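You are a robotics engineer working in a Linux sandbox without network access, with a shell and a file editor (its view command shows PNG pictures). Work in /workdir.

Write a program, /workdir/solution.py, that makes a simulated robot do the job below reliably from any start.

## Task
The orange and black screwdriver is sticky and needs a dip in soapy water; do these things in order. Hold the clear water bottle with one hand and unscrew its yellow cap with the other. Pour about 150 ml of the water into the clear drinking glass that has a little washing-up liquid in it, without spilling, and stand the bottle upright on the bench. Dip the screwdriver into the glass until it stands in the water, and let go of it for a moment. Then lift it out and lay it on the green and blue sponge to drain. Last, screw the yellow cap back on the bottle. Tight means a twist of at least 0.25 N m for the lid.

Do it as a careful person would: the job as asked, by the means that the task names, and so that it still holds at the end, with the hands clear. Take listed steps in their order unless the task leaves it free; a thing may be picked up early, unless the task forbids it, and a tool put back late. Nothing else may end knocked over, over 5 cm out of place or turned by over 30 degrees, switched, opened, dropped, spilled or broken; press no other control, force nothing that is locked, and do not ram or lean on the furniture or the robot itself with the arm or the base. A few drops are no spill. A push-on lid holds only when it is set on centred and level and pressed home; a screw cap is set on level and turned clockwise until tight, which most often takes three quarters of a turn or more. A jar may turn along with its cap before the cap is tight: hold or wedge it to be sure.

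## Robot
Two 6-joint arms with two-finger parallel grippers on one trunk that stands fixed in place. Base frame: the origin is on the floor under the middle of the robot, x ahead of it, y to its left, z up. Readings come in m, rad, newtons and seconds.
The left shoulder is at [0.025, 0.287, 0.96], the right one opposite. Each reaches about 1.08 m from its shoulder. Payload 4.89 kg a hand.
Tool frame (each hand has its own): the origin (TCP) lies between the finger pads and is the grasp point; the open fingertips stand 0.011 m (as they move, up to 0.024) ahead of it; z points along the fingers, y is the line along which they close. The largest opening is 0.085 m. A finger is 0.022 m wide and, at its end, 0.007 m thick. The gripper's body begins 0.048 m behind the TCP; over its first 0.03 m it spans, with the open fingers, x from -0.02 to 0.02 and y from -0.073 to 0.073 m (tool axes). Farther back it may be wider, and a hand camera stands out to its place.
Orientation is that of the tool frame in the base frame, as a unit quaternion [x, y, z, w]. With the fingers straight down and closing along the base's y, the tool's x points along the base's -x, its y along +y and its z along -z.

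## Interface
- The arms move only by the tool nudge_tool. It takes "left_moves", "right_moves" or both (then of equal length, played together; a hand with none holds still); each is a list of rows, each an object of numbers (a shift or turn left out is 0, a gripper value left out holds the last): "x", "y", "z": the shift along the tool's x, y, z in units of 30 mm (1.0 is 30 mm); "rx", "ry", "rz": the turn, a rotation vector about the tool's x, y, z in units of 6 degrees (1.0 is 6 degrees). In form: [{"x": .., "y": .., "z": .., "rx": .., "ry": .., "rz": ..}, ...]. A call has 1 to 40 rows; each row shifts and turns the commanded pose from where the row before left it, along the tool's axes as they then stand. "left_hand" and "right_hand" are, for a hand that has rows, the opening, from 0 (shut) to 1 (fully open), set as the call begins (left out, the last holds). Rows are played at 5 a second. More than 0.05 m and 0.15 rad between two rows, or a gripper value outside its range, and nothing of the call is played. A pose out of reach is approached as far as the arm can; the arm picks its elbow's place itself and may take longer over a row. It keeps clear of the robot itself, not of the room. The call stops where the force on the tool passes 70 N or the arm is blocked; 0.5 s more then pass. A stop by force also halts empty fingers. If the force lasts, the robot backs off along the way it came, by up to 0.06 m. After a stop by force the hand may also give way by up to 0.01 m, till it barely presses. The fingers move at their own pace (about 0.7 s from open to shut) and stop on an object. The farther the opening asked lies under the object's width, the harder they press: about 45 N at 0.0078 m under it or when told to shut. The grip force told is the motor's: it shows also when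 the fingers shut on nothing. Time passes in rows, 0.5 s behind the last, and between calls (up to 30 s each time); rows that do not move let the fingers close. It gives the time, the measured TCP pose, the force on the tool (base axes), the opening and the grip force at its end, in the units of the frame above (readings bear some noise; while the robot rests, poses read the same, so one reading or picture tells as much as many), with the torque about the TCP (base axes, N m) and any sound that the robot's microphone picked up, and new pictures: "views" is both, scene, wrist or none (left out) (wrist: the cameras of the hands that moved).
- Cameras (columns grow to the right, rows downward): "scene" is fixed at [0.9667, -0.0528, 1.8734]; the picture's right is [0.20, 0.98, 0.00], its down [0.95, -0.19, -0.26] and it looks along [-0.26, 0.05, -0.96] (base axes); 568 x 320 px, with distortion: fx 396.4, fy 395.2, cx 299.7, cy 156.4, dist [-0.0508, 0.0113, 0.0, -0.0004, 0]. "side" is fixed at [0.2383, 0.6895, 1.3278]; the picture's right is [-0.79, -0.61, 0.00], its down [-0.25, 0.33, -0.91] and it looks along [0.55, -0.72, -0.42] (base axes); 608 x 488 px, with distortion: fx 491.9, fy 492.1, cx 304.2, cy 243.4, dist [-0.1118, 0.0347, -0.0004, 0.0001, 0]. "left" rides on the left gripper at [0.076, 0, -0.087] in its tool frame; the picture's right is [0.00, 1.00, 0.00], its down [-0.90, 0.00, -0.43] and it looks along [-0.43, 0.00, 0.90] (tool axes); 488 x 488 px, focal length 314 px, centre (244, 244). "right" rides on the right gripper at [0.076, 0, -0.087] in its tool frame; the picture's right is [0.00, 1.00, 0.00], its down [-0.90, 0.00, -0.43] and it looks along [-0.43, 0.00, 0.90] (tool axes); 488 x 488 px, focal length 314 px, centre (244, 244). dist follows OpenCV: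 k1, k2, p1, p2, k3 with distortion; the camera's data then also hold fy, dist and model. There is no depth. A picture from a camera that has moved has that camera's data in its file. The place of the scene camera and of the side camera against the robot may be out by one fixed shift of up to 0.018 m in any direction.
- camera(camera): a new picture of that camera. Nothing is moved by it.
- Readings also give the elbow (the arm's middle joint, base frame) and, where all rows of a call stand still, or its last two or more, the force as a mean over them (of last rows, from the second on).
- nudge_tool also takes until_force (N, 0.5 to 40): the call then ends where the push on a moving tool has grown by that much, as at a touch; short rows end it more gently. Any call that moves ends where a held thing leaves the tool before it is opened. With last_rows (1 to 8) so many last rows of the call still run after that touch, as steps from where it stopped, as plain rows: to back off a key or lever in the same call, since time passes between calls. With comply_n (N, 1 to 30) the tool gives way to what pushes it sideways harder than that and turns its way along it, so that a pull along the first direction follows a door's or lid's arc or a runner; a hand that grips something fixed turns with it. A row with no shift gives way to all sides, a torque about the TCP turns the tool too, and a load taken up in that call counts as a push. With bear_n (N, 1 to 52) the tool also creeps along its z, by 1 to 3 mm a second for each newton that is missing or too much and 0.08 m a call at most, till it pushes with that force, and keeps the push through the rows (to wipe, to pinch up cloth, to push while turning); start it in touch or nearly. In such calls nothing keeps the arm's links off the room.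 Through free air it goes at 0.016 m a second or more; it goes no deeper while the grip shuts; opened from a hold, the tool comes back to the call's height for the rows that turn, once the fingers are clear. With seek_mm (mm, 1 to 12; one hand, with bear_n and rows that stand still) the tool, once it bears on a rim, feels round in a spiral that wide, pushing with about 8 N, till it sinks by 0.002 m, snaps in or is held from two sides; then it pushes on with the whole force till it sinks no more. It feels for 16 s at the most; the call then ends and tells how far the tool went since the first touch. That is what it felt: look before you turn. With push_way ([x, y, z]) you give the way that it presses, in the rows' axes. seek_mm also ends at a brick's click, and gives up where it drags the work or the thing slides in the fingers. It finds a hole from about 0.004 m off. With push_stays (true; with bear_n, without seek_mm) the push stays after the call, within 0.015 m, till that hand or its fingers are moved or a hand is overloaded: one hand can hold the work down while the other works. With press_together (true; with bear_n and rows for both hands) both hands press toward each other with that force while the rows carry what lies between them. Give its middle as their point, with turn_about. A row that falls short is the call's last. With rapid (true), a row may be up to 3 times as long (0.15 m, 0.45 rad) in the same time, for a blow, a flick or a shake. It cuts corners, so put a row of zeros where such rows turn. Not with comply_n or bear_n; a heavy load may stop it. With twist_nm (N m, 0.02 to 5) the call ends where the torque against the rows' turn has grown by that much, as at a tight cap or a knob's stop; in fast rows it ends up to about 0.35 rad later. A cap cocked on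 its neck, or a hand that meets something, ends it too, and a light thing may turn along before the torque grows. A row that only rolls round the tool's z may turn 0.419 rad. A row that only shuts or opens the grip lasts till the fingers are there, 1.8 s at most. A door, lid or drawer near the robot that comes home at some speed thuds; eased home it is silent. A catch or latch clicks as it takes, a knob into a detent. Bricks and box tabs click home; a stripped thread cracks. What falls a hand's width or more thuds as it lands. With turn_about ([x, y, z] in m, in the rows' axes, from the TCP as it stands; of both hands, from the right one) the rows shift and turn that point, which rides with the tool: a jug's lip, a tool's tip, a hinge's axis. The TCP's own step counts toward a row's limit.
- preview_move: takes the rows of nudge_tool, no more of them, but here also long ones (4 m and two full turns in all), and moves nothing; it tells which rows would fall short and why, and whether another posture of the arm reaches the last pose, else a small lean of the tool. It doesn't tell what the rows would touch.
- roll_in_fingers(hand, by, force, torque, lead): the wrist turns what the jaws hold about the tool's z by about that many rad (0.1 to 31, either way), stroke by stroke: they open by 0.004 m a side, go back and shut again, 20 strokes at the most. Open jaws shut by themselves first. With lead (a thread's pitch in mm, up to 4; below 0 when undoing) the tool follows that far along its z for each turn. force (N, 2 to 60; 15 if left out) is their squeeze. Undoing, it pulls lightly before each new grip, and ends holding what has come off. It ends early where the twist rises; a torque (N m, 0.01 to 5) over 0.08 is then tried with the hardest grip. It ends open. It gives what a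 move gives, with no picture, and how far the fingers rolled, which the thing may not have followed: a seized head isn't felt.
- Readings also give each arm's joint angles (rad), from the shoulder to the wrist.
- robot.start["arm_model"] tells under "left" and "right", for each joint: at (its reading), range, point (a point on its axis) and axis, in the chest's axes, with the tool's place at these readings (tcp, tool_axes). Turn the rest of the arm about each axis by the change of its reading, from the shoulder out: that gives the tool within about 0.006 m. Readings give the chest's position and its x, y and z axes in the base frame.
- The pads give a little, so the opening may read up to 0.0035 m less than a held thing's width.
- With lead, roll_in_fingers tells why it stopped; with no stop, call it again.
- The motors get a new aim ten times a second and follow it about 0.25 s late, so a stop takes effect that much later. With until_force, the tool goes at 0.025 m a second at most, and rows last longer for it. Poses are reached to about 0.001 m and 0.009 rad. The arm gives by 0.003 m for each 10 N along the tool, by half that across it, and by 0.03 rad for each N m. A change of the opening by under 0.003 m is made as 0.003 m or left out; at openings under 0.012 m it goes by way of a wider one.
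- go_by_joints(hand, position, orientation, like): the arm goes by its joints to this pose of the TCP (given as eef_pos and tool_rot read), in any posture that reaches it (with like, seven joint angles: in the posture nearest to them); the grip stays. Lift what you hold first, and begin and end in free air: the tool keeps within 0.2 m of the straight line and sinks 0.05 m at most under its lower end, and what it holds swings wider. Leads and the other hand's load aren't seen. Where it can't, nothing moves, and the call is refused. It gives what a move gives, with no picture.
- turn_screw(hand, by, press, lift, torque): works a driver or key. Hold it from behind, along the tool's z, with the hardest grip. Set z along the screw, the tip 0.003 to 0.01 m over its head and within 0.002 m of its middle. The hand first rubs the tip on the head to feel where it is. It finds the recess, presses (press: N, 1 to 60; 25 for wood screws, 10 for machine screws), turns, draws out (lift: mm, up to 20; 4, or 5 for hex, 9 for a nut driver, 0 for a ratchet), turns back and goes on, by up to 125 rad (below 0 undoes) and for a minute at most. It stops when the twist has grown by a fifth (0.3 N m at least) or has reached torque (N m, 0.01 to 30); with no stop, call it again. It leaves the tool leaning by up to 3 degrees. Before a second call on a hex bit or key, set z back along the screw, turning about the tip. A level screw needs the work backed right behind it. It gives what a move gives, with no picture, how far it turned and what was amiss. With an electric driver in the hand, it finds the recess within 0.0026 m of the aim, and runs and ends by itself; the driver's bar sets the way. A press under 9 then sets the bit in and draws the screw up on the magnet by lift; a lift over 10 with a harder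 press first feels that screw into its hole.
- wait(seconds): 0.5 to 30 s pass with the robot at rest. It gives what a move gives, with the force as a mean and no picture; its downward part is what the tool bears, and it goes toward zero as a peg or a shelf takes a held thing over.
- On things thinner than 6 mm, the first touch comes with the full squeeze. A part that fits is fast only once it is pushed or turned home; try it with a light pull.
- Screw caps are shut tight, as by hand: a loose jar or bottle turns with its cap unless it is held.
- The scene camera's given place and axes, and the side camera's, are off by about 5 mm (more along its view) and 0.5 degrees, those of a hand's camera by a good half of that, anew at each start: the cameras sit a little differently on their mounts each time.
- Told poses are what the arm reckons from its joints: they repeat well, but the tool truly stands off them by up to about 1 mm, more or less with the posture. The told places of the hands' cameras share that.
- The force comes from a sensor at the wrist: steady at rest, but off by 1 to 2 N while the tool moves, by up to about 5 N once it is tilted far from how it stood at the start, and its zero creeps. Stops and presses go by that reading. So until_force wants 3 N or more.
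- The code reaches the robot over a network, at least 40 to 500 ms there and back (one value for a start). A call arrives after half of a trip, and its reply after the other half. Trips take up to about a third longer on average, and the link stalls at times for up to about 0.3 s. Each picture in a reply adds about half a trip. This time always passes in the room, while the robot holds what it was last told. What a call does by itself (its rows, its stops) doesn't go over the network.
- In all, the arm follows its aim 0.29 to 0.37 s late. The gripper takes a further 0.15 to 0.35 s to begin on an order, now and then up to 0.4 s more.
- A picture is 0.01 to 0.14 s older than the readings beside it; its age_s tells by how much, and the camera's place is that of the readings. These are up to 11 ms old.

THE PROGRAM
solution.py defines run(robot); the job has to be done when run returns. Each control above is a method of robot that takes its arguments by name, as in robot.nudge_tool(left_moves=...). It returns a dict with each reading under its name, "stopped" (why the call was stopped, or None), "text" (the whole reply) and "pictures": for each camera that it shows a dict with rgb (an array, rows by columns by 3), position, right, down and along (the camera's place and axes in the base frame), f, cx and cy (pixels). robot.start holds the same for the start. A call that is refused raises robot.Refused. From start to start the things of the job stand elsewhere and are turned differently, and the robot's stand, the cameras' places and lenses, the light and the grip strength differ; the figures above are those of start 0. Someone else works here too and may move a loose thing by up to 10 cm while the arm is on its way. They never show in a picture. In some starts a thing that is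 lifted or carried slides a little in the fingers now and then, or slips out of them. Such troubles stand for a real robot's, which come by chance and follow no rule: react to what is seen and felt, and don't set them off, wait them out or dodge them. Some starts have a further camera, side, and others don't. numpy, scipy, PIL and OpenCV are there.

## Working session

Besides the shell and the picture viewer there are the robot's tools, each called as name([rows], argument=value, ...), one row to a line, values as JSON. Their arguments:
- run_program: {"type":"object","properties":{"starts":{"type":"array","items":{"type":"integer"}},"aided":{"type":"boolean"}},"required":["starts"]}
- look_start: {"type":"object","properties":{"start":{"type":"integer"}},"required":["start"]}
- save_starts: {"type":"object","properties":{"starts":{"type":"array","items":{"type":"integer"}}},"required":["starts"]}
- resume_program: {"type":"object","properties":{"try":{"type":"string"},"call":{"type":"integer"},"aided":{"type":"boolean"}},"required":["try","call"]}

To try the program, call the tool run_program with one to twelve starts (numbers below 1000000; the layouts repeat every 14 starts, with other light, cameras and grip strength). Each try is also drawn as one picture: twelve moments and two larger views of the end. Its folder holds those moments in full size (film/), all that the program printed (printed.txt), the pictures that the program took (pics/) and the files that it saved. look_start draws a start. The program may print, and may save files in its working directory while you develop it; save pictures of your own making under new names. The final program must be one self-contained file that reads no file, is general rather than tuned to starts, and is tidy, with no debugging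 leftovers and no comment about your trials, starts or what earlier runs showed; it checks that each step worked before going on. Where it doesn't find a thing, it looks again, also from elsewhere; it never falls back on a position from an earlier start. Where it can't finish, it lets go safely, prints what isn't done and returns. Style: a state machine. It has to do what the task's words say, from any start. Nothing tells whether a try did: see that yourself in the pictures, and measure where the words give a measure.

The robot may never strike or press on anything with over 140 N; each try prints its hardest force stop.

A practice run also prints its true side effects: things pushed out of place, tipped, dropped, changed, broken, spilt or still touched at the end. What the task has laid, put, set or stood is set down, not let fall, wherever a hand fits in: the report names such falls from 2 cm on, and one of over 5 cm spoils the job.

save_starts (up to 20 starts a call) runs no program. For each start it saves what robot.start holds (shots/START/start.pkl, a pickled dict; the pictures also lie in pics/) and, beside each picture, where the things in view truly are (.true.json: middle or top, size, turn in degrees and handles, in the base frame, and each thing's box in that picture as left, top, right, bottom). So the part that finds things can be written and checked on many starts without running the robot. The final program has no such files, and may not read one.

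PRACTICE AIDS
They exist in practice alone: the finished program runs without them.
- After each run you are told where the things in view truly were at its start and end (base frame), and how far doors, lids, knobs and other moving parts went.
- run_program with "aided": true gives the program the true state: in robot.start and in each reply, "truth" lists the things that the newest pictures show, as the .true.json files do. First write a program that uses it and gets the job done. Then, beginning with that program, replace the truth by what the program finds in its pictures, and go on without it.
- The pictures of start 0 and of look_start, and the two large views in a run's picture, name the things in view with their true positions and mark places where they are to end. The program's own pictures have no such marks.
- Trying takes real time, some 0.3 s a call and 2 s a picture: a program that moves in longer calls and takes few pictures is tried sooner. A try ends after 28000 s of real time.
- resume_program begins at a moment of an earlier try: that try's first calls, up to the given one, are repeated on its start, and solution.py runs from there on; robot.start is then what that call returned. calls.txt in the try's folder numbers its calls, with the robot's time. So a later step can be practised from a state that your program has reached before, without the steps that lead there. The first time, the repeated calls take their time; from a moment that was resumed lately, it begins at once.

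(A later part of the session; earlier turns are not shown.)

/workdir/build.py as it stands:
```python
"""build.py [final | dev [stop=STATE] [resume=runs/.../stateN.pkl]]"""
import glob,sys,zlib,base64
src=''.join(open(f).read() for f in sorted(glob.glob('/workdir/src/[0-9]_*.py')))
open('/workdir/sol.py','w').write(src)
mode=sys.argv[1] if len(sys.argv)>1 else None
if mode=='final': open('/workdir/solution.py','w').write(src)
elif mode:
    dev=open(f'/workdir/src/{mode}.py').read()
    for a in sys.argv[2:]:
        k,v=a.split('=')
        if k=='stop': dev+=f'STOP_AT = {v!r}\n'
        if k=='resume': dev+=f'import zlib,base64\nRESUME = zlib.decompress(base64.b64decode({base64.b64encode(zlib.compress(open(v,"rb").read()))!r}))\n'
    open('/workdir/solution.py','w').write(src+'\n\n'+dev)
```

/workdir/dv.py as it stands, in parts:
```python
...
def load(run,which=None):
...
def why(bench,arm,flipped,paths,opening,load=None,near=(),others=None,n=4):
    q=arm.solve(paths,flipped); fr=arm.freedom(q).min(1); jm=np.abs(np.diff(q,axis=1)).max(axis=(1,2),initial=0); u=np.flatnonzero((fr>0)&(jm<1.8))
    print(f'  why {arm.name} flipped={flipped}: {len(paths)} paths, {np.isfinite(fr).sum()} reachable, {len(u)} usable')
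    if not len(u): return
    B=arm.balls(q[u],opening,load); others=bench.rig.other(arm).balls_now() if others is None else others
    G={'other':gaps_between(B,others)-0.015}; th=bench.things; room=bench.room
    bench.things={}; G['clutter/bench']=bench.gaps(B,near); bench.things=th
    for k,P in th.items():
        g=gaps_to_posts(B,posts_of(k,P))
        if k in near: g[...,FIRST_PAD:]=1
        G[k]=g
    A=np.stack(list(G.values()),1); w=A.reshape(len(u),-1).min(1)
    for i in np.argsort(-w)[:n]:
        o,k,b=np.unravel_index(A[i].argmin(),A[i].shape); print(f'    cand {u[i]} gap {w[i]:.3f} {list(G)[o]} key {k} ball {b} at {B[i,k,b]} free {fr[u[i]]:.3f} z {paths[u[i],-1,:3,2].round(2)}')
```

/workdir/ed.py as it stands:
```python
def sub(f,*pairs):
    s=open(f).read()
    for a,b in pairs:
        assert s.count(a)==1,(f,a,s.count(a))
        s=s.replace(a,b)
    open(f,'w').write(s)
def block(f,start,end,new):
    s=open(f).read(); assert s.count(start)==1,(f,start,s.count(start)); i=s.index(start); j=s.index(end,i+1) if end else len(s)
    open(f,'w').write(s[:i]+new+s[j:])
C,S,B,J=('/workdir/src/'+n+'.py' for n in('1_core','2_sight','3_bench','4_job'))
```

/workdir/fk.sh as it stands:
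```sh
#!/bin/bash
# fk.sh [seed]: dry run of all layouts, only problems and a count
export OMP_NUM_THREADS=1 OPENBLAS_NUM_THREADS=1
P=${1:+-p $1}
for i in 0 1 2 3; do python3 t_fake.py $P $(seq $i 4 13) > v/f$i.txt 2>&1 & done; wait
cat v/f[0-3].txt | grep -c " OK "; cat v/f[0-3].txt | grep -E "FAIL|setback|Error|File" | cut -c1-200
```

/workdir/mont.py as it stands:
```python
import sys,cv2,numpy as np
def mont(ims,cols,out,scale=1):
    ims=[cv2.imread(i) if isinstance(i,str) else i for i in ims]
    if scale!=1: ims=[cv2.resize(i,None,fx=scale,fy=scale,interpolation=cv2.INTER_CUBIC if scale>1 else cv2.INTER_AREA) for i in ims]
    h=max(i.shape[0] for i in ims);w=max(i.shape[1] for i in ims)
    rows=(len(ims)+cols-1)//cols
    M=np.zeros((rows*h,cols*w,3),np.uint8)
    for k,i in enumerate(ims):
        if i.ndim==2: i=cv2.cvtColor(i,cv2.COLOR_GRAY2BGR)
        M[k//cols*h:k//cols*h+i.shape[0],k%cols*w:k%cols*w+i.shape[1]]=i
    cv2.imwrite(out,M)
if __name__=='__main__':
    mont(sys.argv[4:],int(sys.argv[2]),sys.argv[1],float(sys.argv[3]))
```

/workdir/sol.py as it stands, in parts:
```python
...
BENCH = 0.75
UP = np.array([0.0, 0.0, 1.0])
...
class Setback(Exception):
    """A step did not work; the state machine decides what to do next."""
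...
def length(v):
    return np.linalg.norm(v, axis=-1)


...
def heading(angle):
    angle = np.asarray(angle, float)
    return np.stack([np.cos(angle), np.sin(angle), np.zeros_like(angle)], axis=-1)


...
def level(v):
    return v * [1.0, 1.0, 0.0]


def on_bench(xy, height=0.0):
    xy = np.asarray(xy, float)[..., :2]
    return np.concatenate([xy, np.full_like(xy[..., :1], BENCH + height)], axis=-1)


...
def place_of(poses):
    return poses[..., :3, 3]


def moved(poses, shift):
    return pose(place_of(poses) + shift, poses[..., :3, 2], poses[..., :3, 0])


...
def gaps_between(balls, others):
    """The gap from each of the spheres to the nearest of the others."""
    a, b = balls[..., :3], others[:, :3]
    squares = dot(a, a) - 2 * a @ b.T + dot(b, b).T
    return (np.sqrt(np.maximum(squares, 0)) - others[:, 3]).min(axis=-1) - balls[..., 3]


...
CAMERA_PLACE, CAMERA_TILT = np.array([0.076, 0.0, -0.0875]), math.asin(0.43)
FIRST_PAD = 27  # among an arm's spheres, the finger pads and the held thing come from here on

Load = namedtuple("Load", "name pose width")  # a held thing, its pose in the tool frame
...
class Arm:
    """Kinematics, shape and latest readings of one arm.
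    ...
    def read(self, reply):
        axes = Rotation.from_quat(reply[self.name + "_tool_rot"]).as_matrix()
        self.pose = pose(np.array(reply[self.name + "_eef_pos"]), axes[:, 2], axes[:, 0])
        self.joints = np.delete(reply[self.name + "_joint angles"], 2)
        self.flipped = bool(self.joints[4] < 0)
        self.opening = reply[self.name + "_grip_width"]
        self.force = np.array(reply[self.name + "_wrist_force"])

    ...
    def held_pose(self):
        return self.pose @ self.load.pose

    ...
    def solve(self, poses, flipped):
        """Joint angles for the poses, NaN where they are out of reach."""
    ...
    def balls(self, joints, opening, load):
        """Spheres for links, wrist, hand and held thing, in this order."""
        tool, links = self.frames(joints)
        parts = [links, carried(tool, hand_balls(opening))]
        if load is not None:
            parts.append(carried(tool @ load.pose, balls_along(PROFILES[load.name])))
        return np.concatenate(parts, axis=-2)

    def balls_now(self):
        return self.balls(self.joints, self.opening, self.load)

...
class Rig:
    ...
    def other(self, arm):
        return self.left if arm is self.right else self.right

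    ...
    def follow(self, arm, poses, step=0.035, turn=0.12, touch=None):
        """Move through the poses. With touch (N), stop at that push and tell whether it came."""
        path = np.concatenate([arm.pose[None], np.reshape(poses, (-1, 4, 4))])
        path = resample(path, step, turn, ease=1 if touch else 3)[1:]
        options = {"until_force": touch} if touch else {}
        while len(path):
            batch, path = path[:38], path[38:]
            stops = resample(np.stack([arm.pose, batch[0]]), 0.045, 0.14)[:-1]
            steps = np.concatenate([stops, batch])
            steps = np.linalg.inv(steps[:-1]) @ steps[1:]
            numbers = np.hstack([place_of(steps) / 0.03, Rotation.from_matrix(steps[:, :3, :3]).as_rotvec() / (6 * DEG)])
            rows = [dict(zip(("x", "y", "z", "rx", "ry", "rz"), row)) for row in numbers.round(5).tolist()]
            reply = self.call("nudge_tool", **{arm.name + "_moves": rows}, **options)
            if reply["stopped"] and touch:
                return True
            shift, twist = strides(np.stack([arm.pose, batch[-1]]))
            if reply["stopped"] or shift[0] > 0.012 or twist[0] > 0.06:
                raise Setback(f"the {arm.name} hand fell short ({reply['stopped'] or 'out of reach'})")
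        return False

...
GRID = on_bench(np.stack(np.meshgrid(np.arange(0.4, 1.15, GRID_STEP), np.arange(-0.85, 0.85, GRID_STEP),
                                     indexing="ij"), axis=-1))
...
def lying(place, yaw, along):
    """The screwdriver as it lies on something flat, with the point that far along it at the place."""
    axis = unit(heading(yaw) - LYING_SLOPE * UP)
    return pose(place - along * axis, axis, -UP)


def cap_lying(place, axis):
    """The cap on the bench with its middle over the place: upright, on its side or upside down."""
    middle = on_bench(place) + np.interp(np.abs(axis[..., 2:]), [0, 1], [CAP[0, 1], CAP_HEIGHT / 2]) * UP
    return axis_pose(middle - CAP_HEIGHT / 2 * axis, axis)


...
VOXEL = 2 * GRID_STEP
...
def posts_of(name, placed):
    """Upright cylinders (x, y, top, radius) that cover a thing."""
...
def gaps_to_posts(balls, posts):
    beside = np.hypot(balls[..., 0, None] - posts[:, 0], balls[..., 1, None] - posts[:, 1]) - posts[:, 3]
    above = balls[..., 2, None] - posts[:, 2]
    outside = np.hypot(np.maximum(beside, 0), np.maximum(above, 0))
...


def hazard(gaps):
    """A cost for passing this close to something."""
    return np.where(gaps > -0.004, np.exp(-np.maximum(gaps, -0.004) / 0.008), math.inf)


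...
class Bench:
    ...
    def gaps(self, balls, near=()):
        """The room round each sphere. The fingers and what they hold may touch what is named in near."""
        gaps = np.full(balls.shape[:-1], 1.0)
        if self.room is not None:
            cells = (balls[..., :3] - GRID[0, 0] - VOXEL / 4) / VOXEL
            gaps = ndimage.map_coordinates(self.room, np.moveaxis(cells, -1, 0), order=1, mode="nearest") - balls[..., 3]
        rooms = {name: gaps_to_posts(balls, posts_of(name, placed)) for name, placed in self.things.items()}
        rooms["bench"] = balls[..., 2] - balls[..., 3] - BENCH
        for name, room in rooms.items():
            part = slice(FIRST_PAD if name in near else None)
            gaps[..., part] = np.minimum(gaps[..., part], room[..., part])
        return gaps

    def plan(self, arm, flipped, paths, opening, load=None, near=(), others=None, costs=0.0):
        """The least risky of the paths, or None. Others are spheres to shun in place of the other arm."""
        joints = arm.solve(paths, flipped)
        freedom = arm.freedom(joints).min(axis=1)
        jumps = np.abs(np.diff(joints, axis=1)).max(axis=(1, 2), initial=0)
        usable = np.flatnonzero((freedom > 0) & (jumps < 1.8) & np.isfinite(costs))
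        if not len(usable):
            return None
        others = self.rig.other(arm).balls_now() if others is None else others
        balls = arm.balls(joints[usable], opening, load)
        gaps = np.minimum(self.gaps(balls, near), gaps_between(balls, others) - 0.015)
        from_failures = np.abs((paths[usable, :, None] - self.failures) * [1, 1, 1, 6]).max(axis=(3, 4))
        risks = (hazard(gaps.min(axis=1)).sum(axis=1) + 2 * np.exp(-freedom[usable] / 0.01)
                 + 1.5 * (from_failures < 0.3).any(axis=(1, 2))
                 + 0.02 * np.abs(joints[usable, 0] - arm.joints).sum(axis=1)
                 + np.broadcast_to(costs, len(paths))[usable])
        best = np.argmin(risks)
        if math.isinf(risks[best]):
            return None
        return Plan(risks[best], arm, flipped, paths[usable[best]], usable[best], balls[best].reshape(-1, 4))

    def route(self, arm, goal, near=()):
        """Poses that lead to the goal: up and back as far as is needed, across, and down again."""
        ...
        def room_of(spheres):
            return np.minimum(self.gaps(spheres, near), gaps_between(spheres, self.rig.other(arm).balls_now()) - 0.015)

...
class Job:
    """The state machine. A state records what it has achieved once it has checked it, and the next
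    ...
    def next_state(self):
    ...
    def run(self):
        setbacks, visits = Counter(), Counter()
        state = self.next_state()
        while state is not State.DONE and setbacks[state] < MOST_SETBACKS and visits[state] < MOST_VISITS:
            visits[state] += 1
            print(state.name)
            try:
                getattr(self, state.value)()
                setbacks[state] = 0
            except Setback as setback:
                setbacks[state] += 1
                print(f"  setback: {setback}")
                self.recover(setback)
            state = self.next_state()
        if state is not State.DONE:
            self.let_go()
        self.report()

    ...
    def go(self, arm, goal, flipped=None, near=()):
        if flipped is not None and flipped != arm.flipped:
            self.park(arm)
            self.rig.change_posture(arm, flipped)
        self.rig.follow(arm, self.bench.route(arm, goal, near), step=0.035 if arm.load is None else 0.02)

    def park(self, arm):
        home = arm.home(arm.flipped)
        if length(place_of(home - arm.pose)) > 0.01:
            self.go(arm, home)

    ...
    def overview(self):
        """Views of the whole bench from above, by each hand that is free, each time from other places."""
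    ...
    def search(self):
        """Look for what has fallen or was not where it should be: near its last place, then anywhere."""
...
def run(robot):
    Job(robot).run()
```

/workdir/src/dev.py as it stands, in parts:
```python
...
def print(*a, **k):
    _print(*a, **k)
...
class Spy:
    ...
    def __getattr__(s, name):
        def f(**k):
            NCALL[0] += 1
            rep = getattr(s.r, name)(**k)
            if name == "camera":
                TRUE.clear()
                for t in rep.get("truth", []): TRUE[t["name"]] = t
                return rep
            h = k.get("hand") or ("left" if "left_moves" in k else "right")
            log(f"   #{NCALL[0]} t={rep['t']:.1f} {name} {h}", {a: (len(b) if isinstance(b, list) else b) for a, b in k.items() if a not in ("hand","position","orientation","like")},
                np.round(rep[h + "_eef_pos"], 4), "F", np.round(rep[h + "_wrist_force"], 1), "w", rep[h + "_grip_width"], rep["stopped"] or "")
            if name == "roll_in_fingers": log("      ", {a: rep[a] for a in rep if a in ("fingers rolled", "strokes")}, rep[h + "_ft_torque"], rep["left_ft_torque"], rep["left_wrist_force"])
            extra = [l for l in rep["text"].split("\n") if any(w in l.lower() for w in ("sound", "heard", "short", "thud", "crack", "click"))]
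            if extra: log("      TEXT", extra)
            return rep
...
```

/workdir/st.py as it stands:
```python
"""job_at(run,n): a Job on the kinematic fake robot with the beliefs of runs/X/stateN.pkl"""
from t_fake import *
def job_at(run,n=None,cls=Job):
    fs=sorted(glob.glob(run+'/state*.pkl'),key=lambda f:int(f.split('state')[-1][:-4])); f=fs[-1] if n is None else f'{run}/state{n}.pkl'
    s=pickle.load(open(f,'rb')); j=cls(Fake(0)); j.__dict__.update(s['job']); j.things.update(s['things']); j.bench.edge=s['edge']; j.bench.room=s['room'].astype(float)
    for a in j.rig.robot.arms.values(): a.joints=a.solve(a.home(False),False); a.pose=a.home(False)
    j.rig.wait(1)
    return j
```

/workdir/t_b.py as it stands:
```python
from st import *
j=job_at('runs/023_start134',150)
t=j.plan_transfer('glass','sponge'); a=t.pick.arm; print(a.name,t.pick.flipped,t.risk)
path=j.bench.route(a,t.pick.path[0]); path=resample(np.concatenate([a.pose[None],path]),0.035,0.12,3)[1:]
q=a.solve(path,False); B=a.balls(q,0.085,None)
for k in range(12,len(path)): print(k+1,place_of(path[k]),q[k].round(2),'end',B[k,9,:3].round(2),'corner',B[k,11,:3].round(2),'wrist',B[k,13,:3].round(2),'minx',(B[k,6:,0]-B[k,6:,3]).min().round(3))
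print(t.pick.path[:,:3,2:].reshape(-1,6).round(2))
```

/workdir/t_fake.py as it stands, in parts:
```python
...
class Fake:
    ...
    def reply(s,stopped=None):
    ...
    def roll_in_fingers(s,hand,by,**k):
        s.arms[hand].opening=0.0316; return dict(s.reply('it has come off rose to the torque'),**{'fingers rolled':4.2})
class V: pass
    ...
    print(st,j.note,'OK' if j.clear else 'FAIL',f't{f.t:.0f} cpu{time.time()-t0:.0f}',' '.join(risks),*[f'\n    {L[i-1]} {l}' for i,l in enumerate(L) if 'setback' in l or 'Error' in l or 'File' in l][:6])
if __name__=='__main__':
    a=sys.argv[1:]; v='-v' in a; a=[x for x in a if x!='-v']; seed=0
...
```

run_program(starts=[0], aided=true)

```text
start 0: the program ran to its end; ended at 121 s after 364 calls; force stops 0; side effects: none; picture: runs/024_start0/film.png
truly, at the start (base frame, m): water bottle middle [0.816, 0.039, 0.856], turned 134.0 degrees; drinking glass middle [0.871, -0.215, 0.805], turned -4.0 degrees; repair bench top top [1.01, -0.07, 0.75], turned 0.0 degrees; cross screwdriver middle [0.737, -0.384, 0.765], turned 3.0 degrees; sponge middle [0.849, 0.367, 0.766]; lid middle [0.816, 0.039, 0.96], turned 134.0 degrees
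truly, at the end (base frame, m): water bottle middle [0.816, 0.039, 0.856], turned 134.0 degrees; drinking glass middle [0.871, -0.215, 0.805], turned -4.0 degrees; repair bench top top [1.01, -0.07, 0.75], turned 0.0 degrees; cross screwdriver middle [0.737, -0.384, 0.765], turned 3.0 degrees; sponge middle [0.849, 0.367, 0.766]
ery row is in reach', 'every row is in reach': '', 'truth': [{'name': 'water bottle', 'centre': [0.816, 0.039, 0.856], 'size': [0.064, 0.064, 0.213], 'yaw': 134.0, 'tilt': 0, 'foot_top_z': [0.75, 0.963]}, {'name': 'drinking glass', 'centre': [0.871, -0.215, 0.805], 'size': [0.072, 0.07, 0.11], 'yaw': -4.0, 'tilt': 0, 'foot_top_z': [0.75, 0.86]}, {'name': 'repair bench top', 'top': [1.01, -0.07, 0.75], 'size': [0.7, 1.34], 'yaw': 0.0}, {'name': 'cross screwdriver', 'centre': [0.737, -0.384, 0.765], 'size': [0.204, 0.034, 0.031], 'yaw': 3.0, 'tilt': 0, 'foot_top_z': [0.75, 0.781], 'handles': [[0.681, -0.387, 0.765]]}, {'name': 'sponge', 'centre': [0.849, 0.367, 0.766], 'corners': [[0.865, 0.418, 0.753], [0.808, 0.402, 0.753], [0.833, 0.316, 0.767], [0.89, 0.332, 0.753]], 'top_z': 0.782}], 'pictures': {}}
{'stopped': None, 'text': 'every row is in reach', 'every row is in reach': '', 'truth': [{'name': 'water bottle', 'centre': [0.816, 0.039, 0.856], 'size': [0.064, 0.064, 0.213], 'yaw': 134.0, 'tilt': 0, 'foot_top_z': [0.75, 0.963]}, {'name': 'drinking glass', 'centre': [0.871, -0.215, 0.805], 'size': [0.072, 0.07, 0.11], 'yaw': -4.0, 'tilt': 0, 'foot_top_z': [0.75, 0.86]}, {'name': 'repair bench top', 'top': [1.01, -0.07, 0.75], 'size': [0.7, 1.34], 'yaw': 0.0}, {'name': 'cross screwdriver', 'centre': [0.737, -0.384, 0.765], 'size': [0.204, 0.034, 0.031], 'yaw': 3.0, 'tilt': 0, 'foot_top_z': [0.75, 0.781], 'handles': [[0.681, -0.387, 0.765]]},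 {'name': 'sponge', 'centre': [0.849, 0.367, 0.766], 'corners': [[0.865, 0.418, 0.753], [0.808, 0.402, 0.753], [0.833, 0.316, 0.767], [0.89, 0.332, 0.753]], 'top_z': 0.782}], 'pictures': {}}
{'stopped': None, 'text': 'every row is in reach', 'every row is in reach': '', 'truth': [{'name': 'water bottle', 'centre': [0.816, 0.039, 0.856], 'size': [0.064, 0.064, 0.213], 'yaw': 134.0, 'tilt': 0, 'foot_top_z': [0.75, 0.963]}, {'name': 'drinking glass', 'centre': [0.871, -0.215, 0.805], 'size': [0.072, 0.07, 0.11], 'yaw': -4.0, 'tilt': 0, 'foot_top_z': [0.75, 0.86]}, {'name': 'repair bench top', 'top': [1.01, -0.07, 0.75], 'size': [0.7, 1.34], 'yaw': 0.0}, {'name': 'cross screwdriver', 'centre': [0.737, -0.384, 0.765], 'size': [0.204, 0.034, 0.031], 'yaw': 3.0, 'tilt': 0, 'foot_top_z': [0.75, 0.781], 'handles': [[0.681, -0.387, 0.765]]}, {'name': 'sponge', 'centre': [0.849, 0.367, 0.766], 'corners': [[0.865, 0.418, 0.753], [0.808, 0.402, 0.753], [0.833, 0.316, 0.767], [0.89, 0.332, 0.753]], 'top_z': 0.782}], 'pictures': {}}
```

```bash
cd /workdir && cat > t_b2.py <<'E'
from dv import *
import re
from collections import Counter
D=pickle.load(open('runs/024_start0/probe.pkl','rb')); S=pickle.load(open('shots/0/start.pkl','rb')); A={h:Arm(h,S) for h in('left','right')}
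print(Counter((n,f,re.sub(r'[\d.]+','#',(re.findall(r'row \d+: (.*?);',t) or [t])[0])[:60]) for n,f,p,t in D))
good=[];bad=[]
for n,f,p,t in D:
    m=re.search(r'row (\d+): (.*?);',t); a=A[n]; q=a.solve(p,f)
    k=int(m.group(1))-1 if m else len(p)
    for i in range(k): good.append((n,q[i]))
    if m: bad.append((n,f,q[k],m.group(2)))
pickle.dump((good,bad),open('v/gb.pkl','wb'))
for n,f,q,w in bad[:40]:
    B=A[n].balls(q,0.085,None); i=6+np.argmin(B[6:,0]-B[6:,3]); print(n[0],int(f),q.round(2),i,B[i].round(2),'knee',B[3,:3].round(2),w[-22:])
E
python3 t_b2.py
```

```text
Counter({('left', True, 'every row is in reach'): 128, ('left', False, 'every row is in reach'): 121, ('right', True, 'every row is in reach'): 48, ('right', False, 'every row is in reach'): 46, ('left', False, "the arm would meet the robot's body"): 9, ('right', False, "the arm would meet the robot's body"): 4, ('left', True, "the arm would meet the robot's body"): 2, ('right', True, "the arm would meet the robot's body"): 2})
l 0 [ 0.72  0.63  1.5   2.64  2.58 -2.49] 6 [0.38 0.14 1.19 0.05] knee [0.25 0.25 1.3 ]  meet the robot's body
l 0 [1.01 1.08 0.65 1.26 2.7  0.49] 11 [ 0.35 -0.28  1.11  0.05] knee [0.26 0.1  1.16]  meet the robot's body
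l 0 [ 0.6   0.61  2.2   4.12  2.64 -2.  ] 11 [0.29 0.1  0.92 0.05] knee [0.26 0.28 1.31]  meet the robot's body
l 0 [0.92 0.41 1.43 1.64 2.59 1.14] 11 [ 0.27 -0.09  1.25  0.05] knee [0.16 0.29 1.35]  meet the robot's body
l 0 [ 0.34  0.29  1.94  2.52  2.64 -1.7 ] 6 [0.33 0.32 1.24 0.05] knee [0.17 0.38 1.37]  meet the robot's body
l 0 [ 0.73  0.68  1.74  3.5   2.63 -2.01] 11 [ 0.36 -0.03  0.98  0.05] knee [0.26 0.24 1.29]  meet the robot's body
l 0 [0.78 0.65 2.03 4.16 2.65 0.25] 13 [0.27 0.01 1.05 0.05] knee [0.24 0.24 1.3 ]  meet the robot's body
l 0 [0.6  0.65 1.86 3.95 2.71 0.36] 6 [0.37 0.2  1.13 0.05] knee [0.27 0.27 1.3 ]  meet the robot's body
l 0 [ 0.73  0.73  1.11  0.29  2.7  -1.12] 6 [0.42 0.09 1.22 0.05] knee [0.27 0.23 1.28]  meet the robot's body
r 0 [ 0.9   1.23  0.53  0.23  2.42 -1.72] 6 [0.44 0.06 1.06 0.05] knee [ 0.31 -0.11  1.1 ]  meet the robot's body
r 0 [ 0.79  1.01  1.    0.22  2.47 -1.48] 13 [0.45 0.18 0.92 0.05] knee [ 0.31 -0.17  1.19]  meet the robot's body
r 0 [-0.6   1.03  2.61 -0.75  0.5  -2.31] 9 [ 0.21 -0.52  0.83  0.06] knee [ 0.36 -0.63  1.18]  meet the robot's body
r 0 [0.79 0.85 0.9  0.36 2.48 0.91] 6 [ 0.43 -0.05  1.21  0.05] knee [ 0.28 -0.19  1.24]  meet the robot's body
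l 1 [ 0.23  0.78  2.01  3.15 -2.29 -2.15] 6 [0.42 0.34 1.06 0.05] knee [0.35 0.35 1.26]  meet the robot's body
l 1 [ 0.92  0.52  1.6   0.79 -2.62  1.6 ] 11 [ 0.28 -0.09  1.14  0.05] knee [0.19 0.25 1.33]  meet the robot's body
r 1 [ 0.19  0.28  1.91  0.42 -2.6   2.  ] 6 [ 0.34 -0.36  1.25  0.05] knee [ 0.18 -0.4   1.37]  meet the robot's body
r 1 [ 0.44  0.28  1.73 -0.39 -2.63  2.03] 6 [ 0.34 -0.29  1.28  0.05] knee [ 0.17 -0.37  1.37]  meet the robot's body
```

```bash
cd /workdir && cat > t_b3.py <<'E'
from dv import *
good,bad=pickle.load(open('v/gb.pkl','rb')); S=pickle.load(open('shots/0/start.pkl','rb')); A={h:Arm(h,S) for h in('left','right')}
def f(n,q):
    B=A[n].balls(q,0.085,None); g=gaps_between(B[15:],B[:11]); i=g.argmin(); return abs(q[4]),g.min(),i+15,(B[6:,0]-B[6:,3]+2*np.maximum(B[6:,2]-B[6:,3]-0.86,0)).min()
G=np.array([f(n,q) for n,q in good]); Bd=np.array([f(n,q) for n,fl,q,w in bad])
print(Bd); print(len(G),np.percentile(G[:,0],[90,99,100]),np.percentile(G[:,1],[0,0.1,0.5,1,5,10]),np.percentile(G[:,3],[0,0.1,0.5,1,5]))
q=np.array([0.85,0.85,1.6,3.57,2.67,0.74]); print(f('left',q),f('left',np.array([0.82,0.75,1.71,3.47,2.64,0.72])))
E
python3 t_b3.py
```

```text
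[[ 2.581  0.008 22.     0.705]
 [ 2.698  0.007 21.     0.603]
 [ 2.642 -0.    22.     0.263]
 [ 2.586  0.006 21.     0.76 ]
 [ 2.636  0.008 22.     0.784]
 [ 2.628  0.001 22.     0.456]
 [ 2.654  0.004 18.     0.264]
 [ 2.715  0.005 18.     0.444]
 [ 2.703 -0.016 18.     0.733]
 [ 2.416  0.008 23.     0.429]
 [ 2.474  0.005 23.     0.421]
 [ 0.504  0.026 15.     0.149]
 [ 2.484  0.014 22.     0.715]
 [ 2.294 -0.004 26.     0.388]
 [ 2.623  0.013 21.     0.466]
 [ 2.597  0.004 22.     0.651]
 [ 2.634  0.    22.     0.723]]
5990 [2.179 2.566 2.927] [-0.059 -0.04  -0.019 -0.004  0.02   0.029] [0.127 0.173 0.234 0.27  0.386]
(np.float64(2.67), np.float64(5.5722999223749986e-05), np.int64(21), np.float64(0.3108636795677507)) (np.float64(2.64), np.float64(0.002456913356809542), np.int64(21), np.float64(0.3604098580962152))
```

```bash
cd /workdir && cat > e1.py <<'E'
from ed import *
sub(C,('''FIRST_PAD = 27  # among an arm's spheres, the finger pads and the held thing come from here on
''','''# Among an arm's spheres: the forearm, the hand with what it holds, and the finger pads with what they hold.
FOREARM_BALLS, HAND_BALLS, PAD_BALLS = slice(5, 11), slice(16, None), slice(27, None)
'''))
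sub(B,('''            part = slice(FIRST_PAD if name in near else None)
''','''            part = slice(PAD_BALLS.start if name in near else None)
'''),
('''def hazard(gaps):''','''def gaps_to_arms(balls, others):
    """The room that an arm's spheres have to the others, and its hand to its own forearm, less a margin."""
    gaps = gaps_between(balls, others)
    hand, forearm = balls[..., HAND_BALLS, None, :], balls[..., None, FOREARM_BALLS, :]
    own = length(hand[..., :3] - forearm[..., :3]) - hand[..., 3] - forearm[..., 3]
    gaps[..., HAND_BALLS] = np.minimum(gaps[..., HAND_BALLS], own.min(axis=-1))
    return gaps - 0.015


def hazard(gaps):'''),
('''gaps = np.minimum(self.gaps(balls, near), gaps_between(balls, others) - 0.015)''','''gaps = np.minimum(self.gaps(balls, near), gaps_to_arms(balls, others))'''),
('''gaps_between(spheres, self.rig.other(arm).balls_now()) - 0.015)''','''gaps_to_arms(spheres, self.rig.other(arm).balls_now()))'''),
('''1.5 * (from_failures < 0.3).any(axis=(1, 2))''','''1.5 * (from_failures < 0.3).any(axis=1).sum(axis=1)'''))
sub(J,('''        self.rig.follow(arm, self.bench.route(arm, goal, near), step=0.035 if arm.load is None else 0.02)
''','''        try:
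            self.rig.follow(arm, self.bench.route(arm, goal, near), step=0.035 if arm.load is None else 0.02)
        except Setback:
            self.bench.failures.append(goal)
            raise
'''))
sub('dv.py',('FIRST_PAD','27'))
E
python3 e1.py && python3 build.py && python3 t_b.py | tail -18 | cut -c1-100; for s in "" 1 2 3; do ./fk.sh $s; done; cat v/f0.txt | cut -c1-250
```

```text
left False 2.4856264432850743
13 [0.631 0.068 1.009] [0.47 0.34 1.95 3.05 1.9  0.43] end [0.45 0.22 1.1 ] corner [0.38 0.11 1.09] 
14 [0.64  0.037 0.996] [0.51 0.43 1.92 3.18 1.92 0.46] end [0.46 0.2  1.07] corner [0.38 0.09 1.06] 
15 [0.649 0.006 0.982] [0.54 0.52 1.87 3.3  1.92 0.5 ] end [0.47 0.17 1.04] corner [0.39 0.06 1.03] 
16 [ 0.658 -0.025  0.969] [0.57 0.61 1.82 3.41 1.93 0.53] end [0.48 0.15 1.01] corner [0.4  0.04 1. 
17 [ 0.667 -0.056  0.956] [0.6  0.7  1.75 3.51 1.92 0.56] end [0.49 0.12 0.98] corner [0.41 0.02 0.9
18 [ 0.677 -0.087  0.942] [0.62 0.8  1.67 3.6  1.92 0.6 ] end [0.5  0.1  0.95] corner [ 0.42 -0.    
19 [ 0.683 -0.108  0.933] [0.64 0.86 1.61 3.65 1.91 0.63] end [0.51 0.08 0.93] corner [ 0.43 -0.02  
20 [ 0.686 -0.118  0.929] [0.64 0.89 1.58 3.67 1.91 0.64] end [0.52 0.08 0.92] corner [ 0.43 -0.03  
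[[ 0.9   0.69 -0.27 -0.12 -0.34  0.93]
 [ 0.9   0.74 -0.27 -0.13 -0.34  0.91]
 [ 0.9   0.78 -0.27 -0.15 -0.34  0.89]
 [ 0.9   0.79 -0.27 -0.12 -0.34  0.95]
 [ 0.9   0.79 -0.27 -0.08 -0.34  1.01]]
14
14
14
14
0 driver->[ 0.68 -0.47] OK t322 cpu14 HOLD0.6 UNSC0.1 PUT_0.7 POUR2.2 POUR0.2 [gl rP b0- 0.2+0.2] DIP0.1 [sp lP b25+ 0.9+0.5] HOLD0.6 TAKE0.0 SCRE0.1
4 driver->[ 0.78 -0.37] OK t317 cpu15 HOLD0.7 UNSC0.1 PUT_0.4 POUR1.9 POUR0.8 [gl rP b0+ 0.3+0.1] DIP0.5 [sp lP b0+ 0.3+0.2] HOLD0.9 TAKE0.6 SCRE0.1
8 driver->[ 0.79 -0.04] OK t319 cpu16 HOLD0.6 UNSC0.2 PUT_0.3 POUR2.2 POUR0.2 [gl rP b0+ 0.3+0.1] DIP0.5 [sp lP b0+ 0.3+0.7] HOLD0.7 TAKE0.0 SCRE0.1
12 driver->[ 0.75 -0.38] OK t342 cpu11 HOLD0.6 UNSC0.1 PUT_0.2 POUR1.7 POUR0.7 [gl rP b0+ 0.3+0.1] DIP0.3 [sp lP b0+ 0.6+0.4] HOLD0.7 TAKE0.1 SCRE0.1
```

```bash
cd /workdir; cat > t_w.py <<'E'
import glob,re,numpy as np
out=[]
for r in sorted(glob.glob('runs/02[013]_*')):
    L=open(r+'/log.txt').read()
    m=re.search(r'\nPOUR\n(.*?) after POUR',L,re.S)
    if not m or '_start120' in r or '_start109' in r: continue
    rows=[l for l in m.group(1).split('\n') if 'nudge_tool left' in l]
    def F(l): return [float(x) for x in re.search(r'F \[(.*?)\]',l).group(1).split()]
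    def P(l): return np.array([float(x) for x in re.search(r'\} \[(.*?)\]',l).group(1).split()])
    a=[l for l in rows[:4] if np.linalg.norm(P(l)-P(rows[-1]))<0.012]
    if not a: continue
    ml=re.search(r'about (\d+) ml',L)
    out.append((F(rows[-1])[2]-F(a[0])[2], float(ml.group(1)) if ml else np.nan))
a=np.array(out); print(len(a),'weighed ml',(a[:,0]/9.81*1000).mean().round(1),'+-',((a[:,0]/9.81*1000).std()/len(a)**.5).round(1),'sd',(a[:,0]/9.81*1000).std().round(),'seen',np.nanmean(a[:,1]).round(1))
E
python3 t_w.py; awk 'length>120{print FILENAME":"FNR": "length}' src/[0-9]*.py; python3 -m pyflakes sol.py 2>&1 | head
```

```text
32 weighed ml 151.6 +- 7.9 sd 45.0 seen 148.6
src/1_core.py:338: 121
src/1_core.py:349: 122
src/2_sight.py:34: 125
src/2_sight.py:385: 121
src/3_bench.py:89: 121
src/3_bench.py:253: 126
src/4_job.py:273: 121
src/4_job.py:429: 122
src/4_job.py:432: 123
src/4_job.py:436: 122
src/4_job.py:501: 121
src/4_job.py:582: 121
python3.13: No module named pyflakes
```

```bash
cd /workdir && cat > t_fuzz.py <<'E'
"""t_fuzz.py seeds.. : dry runs with injected troubles"""
from t_fake import *
from multiprocessing import Pool
def free_place(j,name,make,rng,near):
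    for k in range(400):
        Q=make(on_bench(near[:2]+rng.normal(size=2)*(0.02+k*0.001))); b=posts_of(name,Q); b[:,2]=BENCH+0.005
        if min([gaps_to_posts(b,posts_of(m,R)).min() for m,R in list(j.things.items())+[(a.load.name,a.held_pose()) for a in j.rig.arms if a.load and a.load.name!=name] if m!=name])>0.01 and b[:,0].min()>j.bench.edge+0.02 and np.abs(b[:,1]+0.02).max()<0.62:
            if (ndimage.map_coordinates(j.bench.room,((b[:,:3]-GRID[0,0])/VOXEL).T,order=1,mode='nearest')-b[:,3]).min()>0.003: return Q
    return Q
class F2(Fake):
    def nudge_tool(s,**k):
        j,rng=s.job,s.rng; h='left' if 'left_moves' in k else 'right'; rows=k[h+'_moves']; A=getattr(j.rig,h)
        if len(rows)>3 and j.bench.room is not None:
            if A.load and A.load.name!='bottle' and rng.random()<s.p['drop']:
                super().nudge_tool(**{h+'_moves':rows[:rng.integers(1,len(rows))]}); s.arms[h].opening=0.0; n=A.load.name; p=place_of(s.arms[h].pose)
                if n=='cap': ax=[UP,UP,-UP,heading(rng.uniform(0,7))][rng.integers(4)]; j.world[n]=free_place(j,n,lambda q:cap_lying(q,ax),rng,p)
                else: j.world[n]=free_place(j,n,lambda q:lying(q+0.015*UP,rng.uniform(0,7),0.05),rng,p); j.true_rest='bench'
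                j.events.append(f'drop {n} {place_of(j.world[n])[:2].round(2)} {j.world[n][2,2]:.0f}'); return s.reply('left')
            if 'until_force' not in k and rng.random()<s.p['stop']:
                super().nudge_tool(**{h+'_moves':rows[:rng.integers(1,len(rows))]}); j.events.append('stop '+j.next_state().name); return s.reply('force')
        return super().nudge_tool(**k)
    def roll_in_fingers(s,hand,by,**k):
        r=super().roll_in_fingers(hand,by,**k); u=s.rng.random()
        if u<s.p['roll']: r['stopped']=None; s.job.events.append('roll none')
        elif u<2*s.p['roll'] and by>0: r['fingers rolled']=1.0; s.job.events.append('jam')
        return r
class J2(J):
    def search(s):
        s.overview()
        for n in list(s.missing):
            if n in s.world: s.things[n]=s.world.pop(n)
            del s.missing[n]
    def spot(s,n,views):
        if s.rng.random()<s.p['spot']:
            s.missing[n]=s.things[n]; s.events.append(f'unseen {n} '+s.next_state().name)
            if n!='glass' and s.driver_rest=='bench' and s.rng.random()<0.7:
                P=s.things[n]; s.world[n]=free_place(s,n,lambda q:moved(P,level(q-place_of(P))),s.rng,place_of(P)+heading(s.rng.uniform(0,7))*0.07); s.events[-1]+=f' {place_of(s.world[n])[:2].round(2)}'
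            raise Setback('unseen')
        return super().spot(n,views)
    def inspect(s,*a,**k): return s.rng.random()>s.p['spot']
    def unmoved(s,*a): return s.rng.random()>s.p['spot']/4
    def grasp(s,arm,name,width,opening):
        s.rig.robot.width=width if s.rng.random()>s.p['spot'] else 0.0; return Job.grasp(s,arm,name,width,opening)
def one2(seed,verbose=False):
    st=seed%14; f=F2(st); j=J2(f); j.st=st; j.seed=0; f.job=j; f.rng=j.rng=np.random.default_rng(seed); j.world={}; j.events=[]
    f.p=j.p=dict(drop=0.1,stop=0.015,roll=0.08,spot=0.04)
    j.eyes.view=lambda c:V(); j.eyes.correct=lambda *a:None
    sol.water_level=lambda b,a,g,k:(j.surface if j.holder.held_pose()[2,2]>0.33 else j.surface+0.0105)
    out=io.StringIO(); err=''
    with contextlib.redirect_stdout(sys.stdout if verbose else out):
        try: j.run()
        except Exception: err=traceback.format_exc()[-700:]
    L=out.getvalue().strip().split('\n')
    if j.clear and not err and L[-1].startswith('Done'): return None
    return f'{seed} {j.events}\n   '+' | '.join(l.strip().replace('setback: ','') for l in L[-6:])+err
if __name__=='__main__':
    if len(sys.argv)==2: print(one2(int(sys.argv[1]),True))
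    else:
        R=Pool(4).map(one2,range(int(sys.argv[1]),int(sys.argv[2])),1); print(sum(r is None for r in R),'ok of',len(R)); print(*[r for r in R if r],sep='\n')
E
export OMP_NUM_THREADS=1 OPENBLAS_NUM_THREADS=1; time python3 t_fuzz.py 0 56
```

```text
49 ok of 56
4 ['drop driver [ 0.88 -0.18] -0', 'stop STAND_BOTTLE']
   STAND_BOTTLE | TAKE_DRIVER | there is no room to take the screwdriver | HOLD_BOTTLE | STAND_BOTTLE | Not done: laying the screwdriver on the sponge; screwing the cap on; clearing the hands.
12 ['roll none', 'drop driver [ 0.76 -0.01] -0', 'unseen bottle SEARCH [ 0.69 -0.16]', 'unseen bottle SEARCH [ 0.66 -0.01]', 'stop HOLD_BOTTLE']
   STAND_BOTTLE | TAKE_DRIVER | there is no room to take the screwdriver | HOLD_BOTTLE | STAND_BOTTLE | Not done: dipping the screwdriver; laying the screwdriver on the sponge; screwing the cap on; clearing the hands.
24 ['drop cap [ 0.63 -0.24] 0', 'unseen driver SEARCH [ 0.61 -0.37]', 'drop driver [ 0.7  -0.34] -0', 'drop driver [ 0.74 -0.25] -0', 'unseen driver SEARCH', 'drop driver [ 0.63 -0.18] -0', 'drop cap [ 0.83 -0.06] 0']
   there is no room for the right hand | STEADY_BOTTLE | TAKE_CAP | there is no room for the right hand | STEADY_BOTTLE | Not done: screwing the cap on; clearing the hands.
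31 ['unseen bottle SEARCH [ 0.67 -0.37]', 'drop driver [ 0.81 -0.28] -0', 'stop TAKE_DRIVER']
   HOLD_BOTTLE | STEADY_BOTTLE | TAKE_CAP | SCREW_ON | CLEAR_HANDS | Not done: standing the bottle down.
35 ['stop STEADY_BOTTLE', 'stop PUT_CAP_DOWN', 'drop cap [0.73 0.02] 1']
   there is no room for the right hand | STEADY_BOTTLE | TAKE_CAP | there is no room for the right hand | STEADY_BOTTLE | Not done: screwing the cap on; clearing the hands.
38 ['drop cap [0.7  0.14] -1', 'stop POUR', 'drop driver [0.66 0.11] -0', 'stop STAND_BOTTLE']
   STAND_BOTTLE | TAKE_DRIVER | there is no room to take the screwdriver | HOLD_BOTTLE | STAND_BOTTLE | Not done: laying the screwdriver on the sponge; screwing the cap on; clearing the hands.
44 ['unseen cap SEARCH', 'drop driver [ 0.71 -0.12] -0', 'stop SEARCH', 'drop driver [0.78 0.27] -0', 'drop cap [0.75 0.06] -1', 'drop cap [ 0.77 -0.16] 0', 'drop cap [ 0.81 -0.25] 1', 'drop cap [0.71 0.03] 1']
   there is no room for the right hand | STEADY_BOTTLE | the fingers missed the bottle | HOLD_BOTTLE | STEADY_BOTTLE | Not done: screwing the cap on; clearing the hands.
real	5m49.195s
user	11m27.410s
sys	0m1.347s
```

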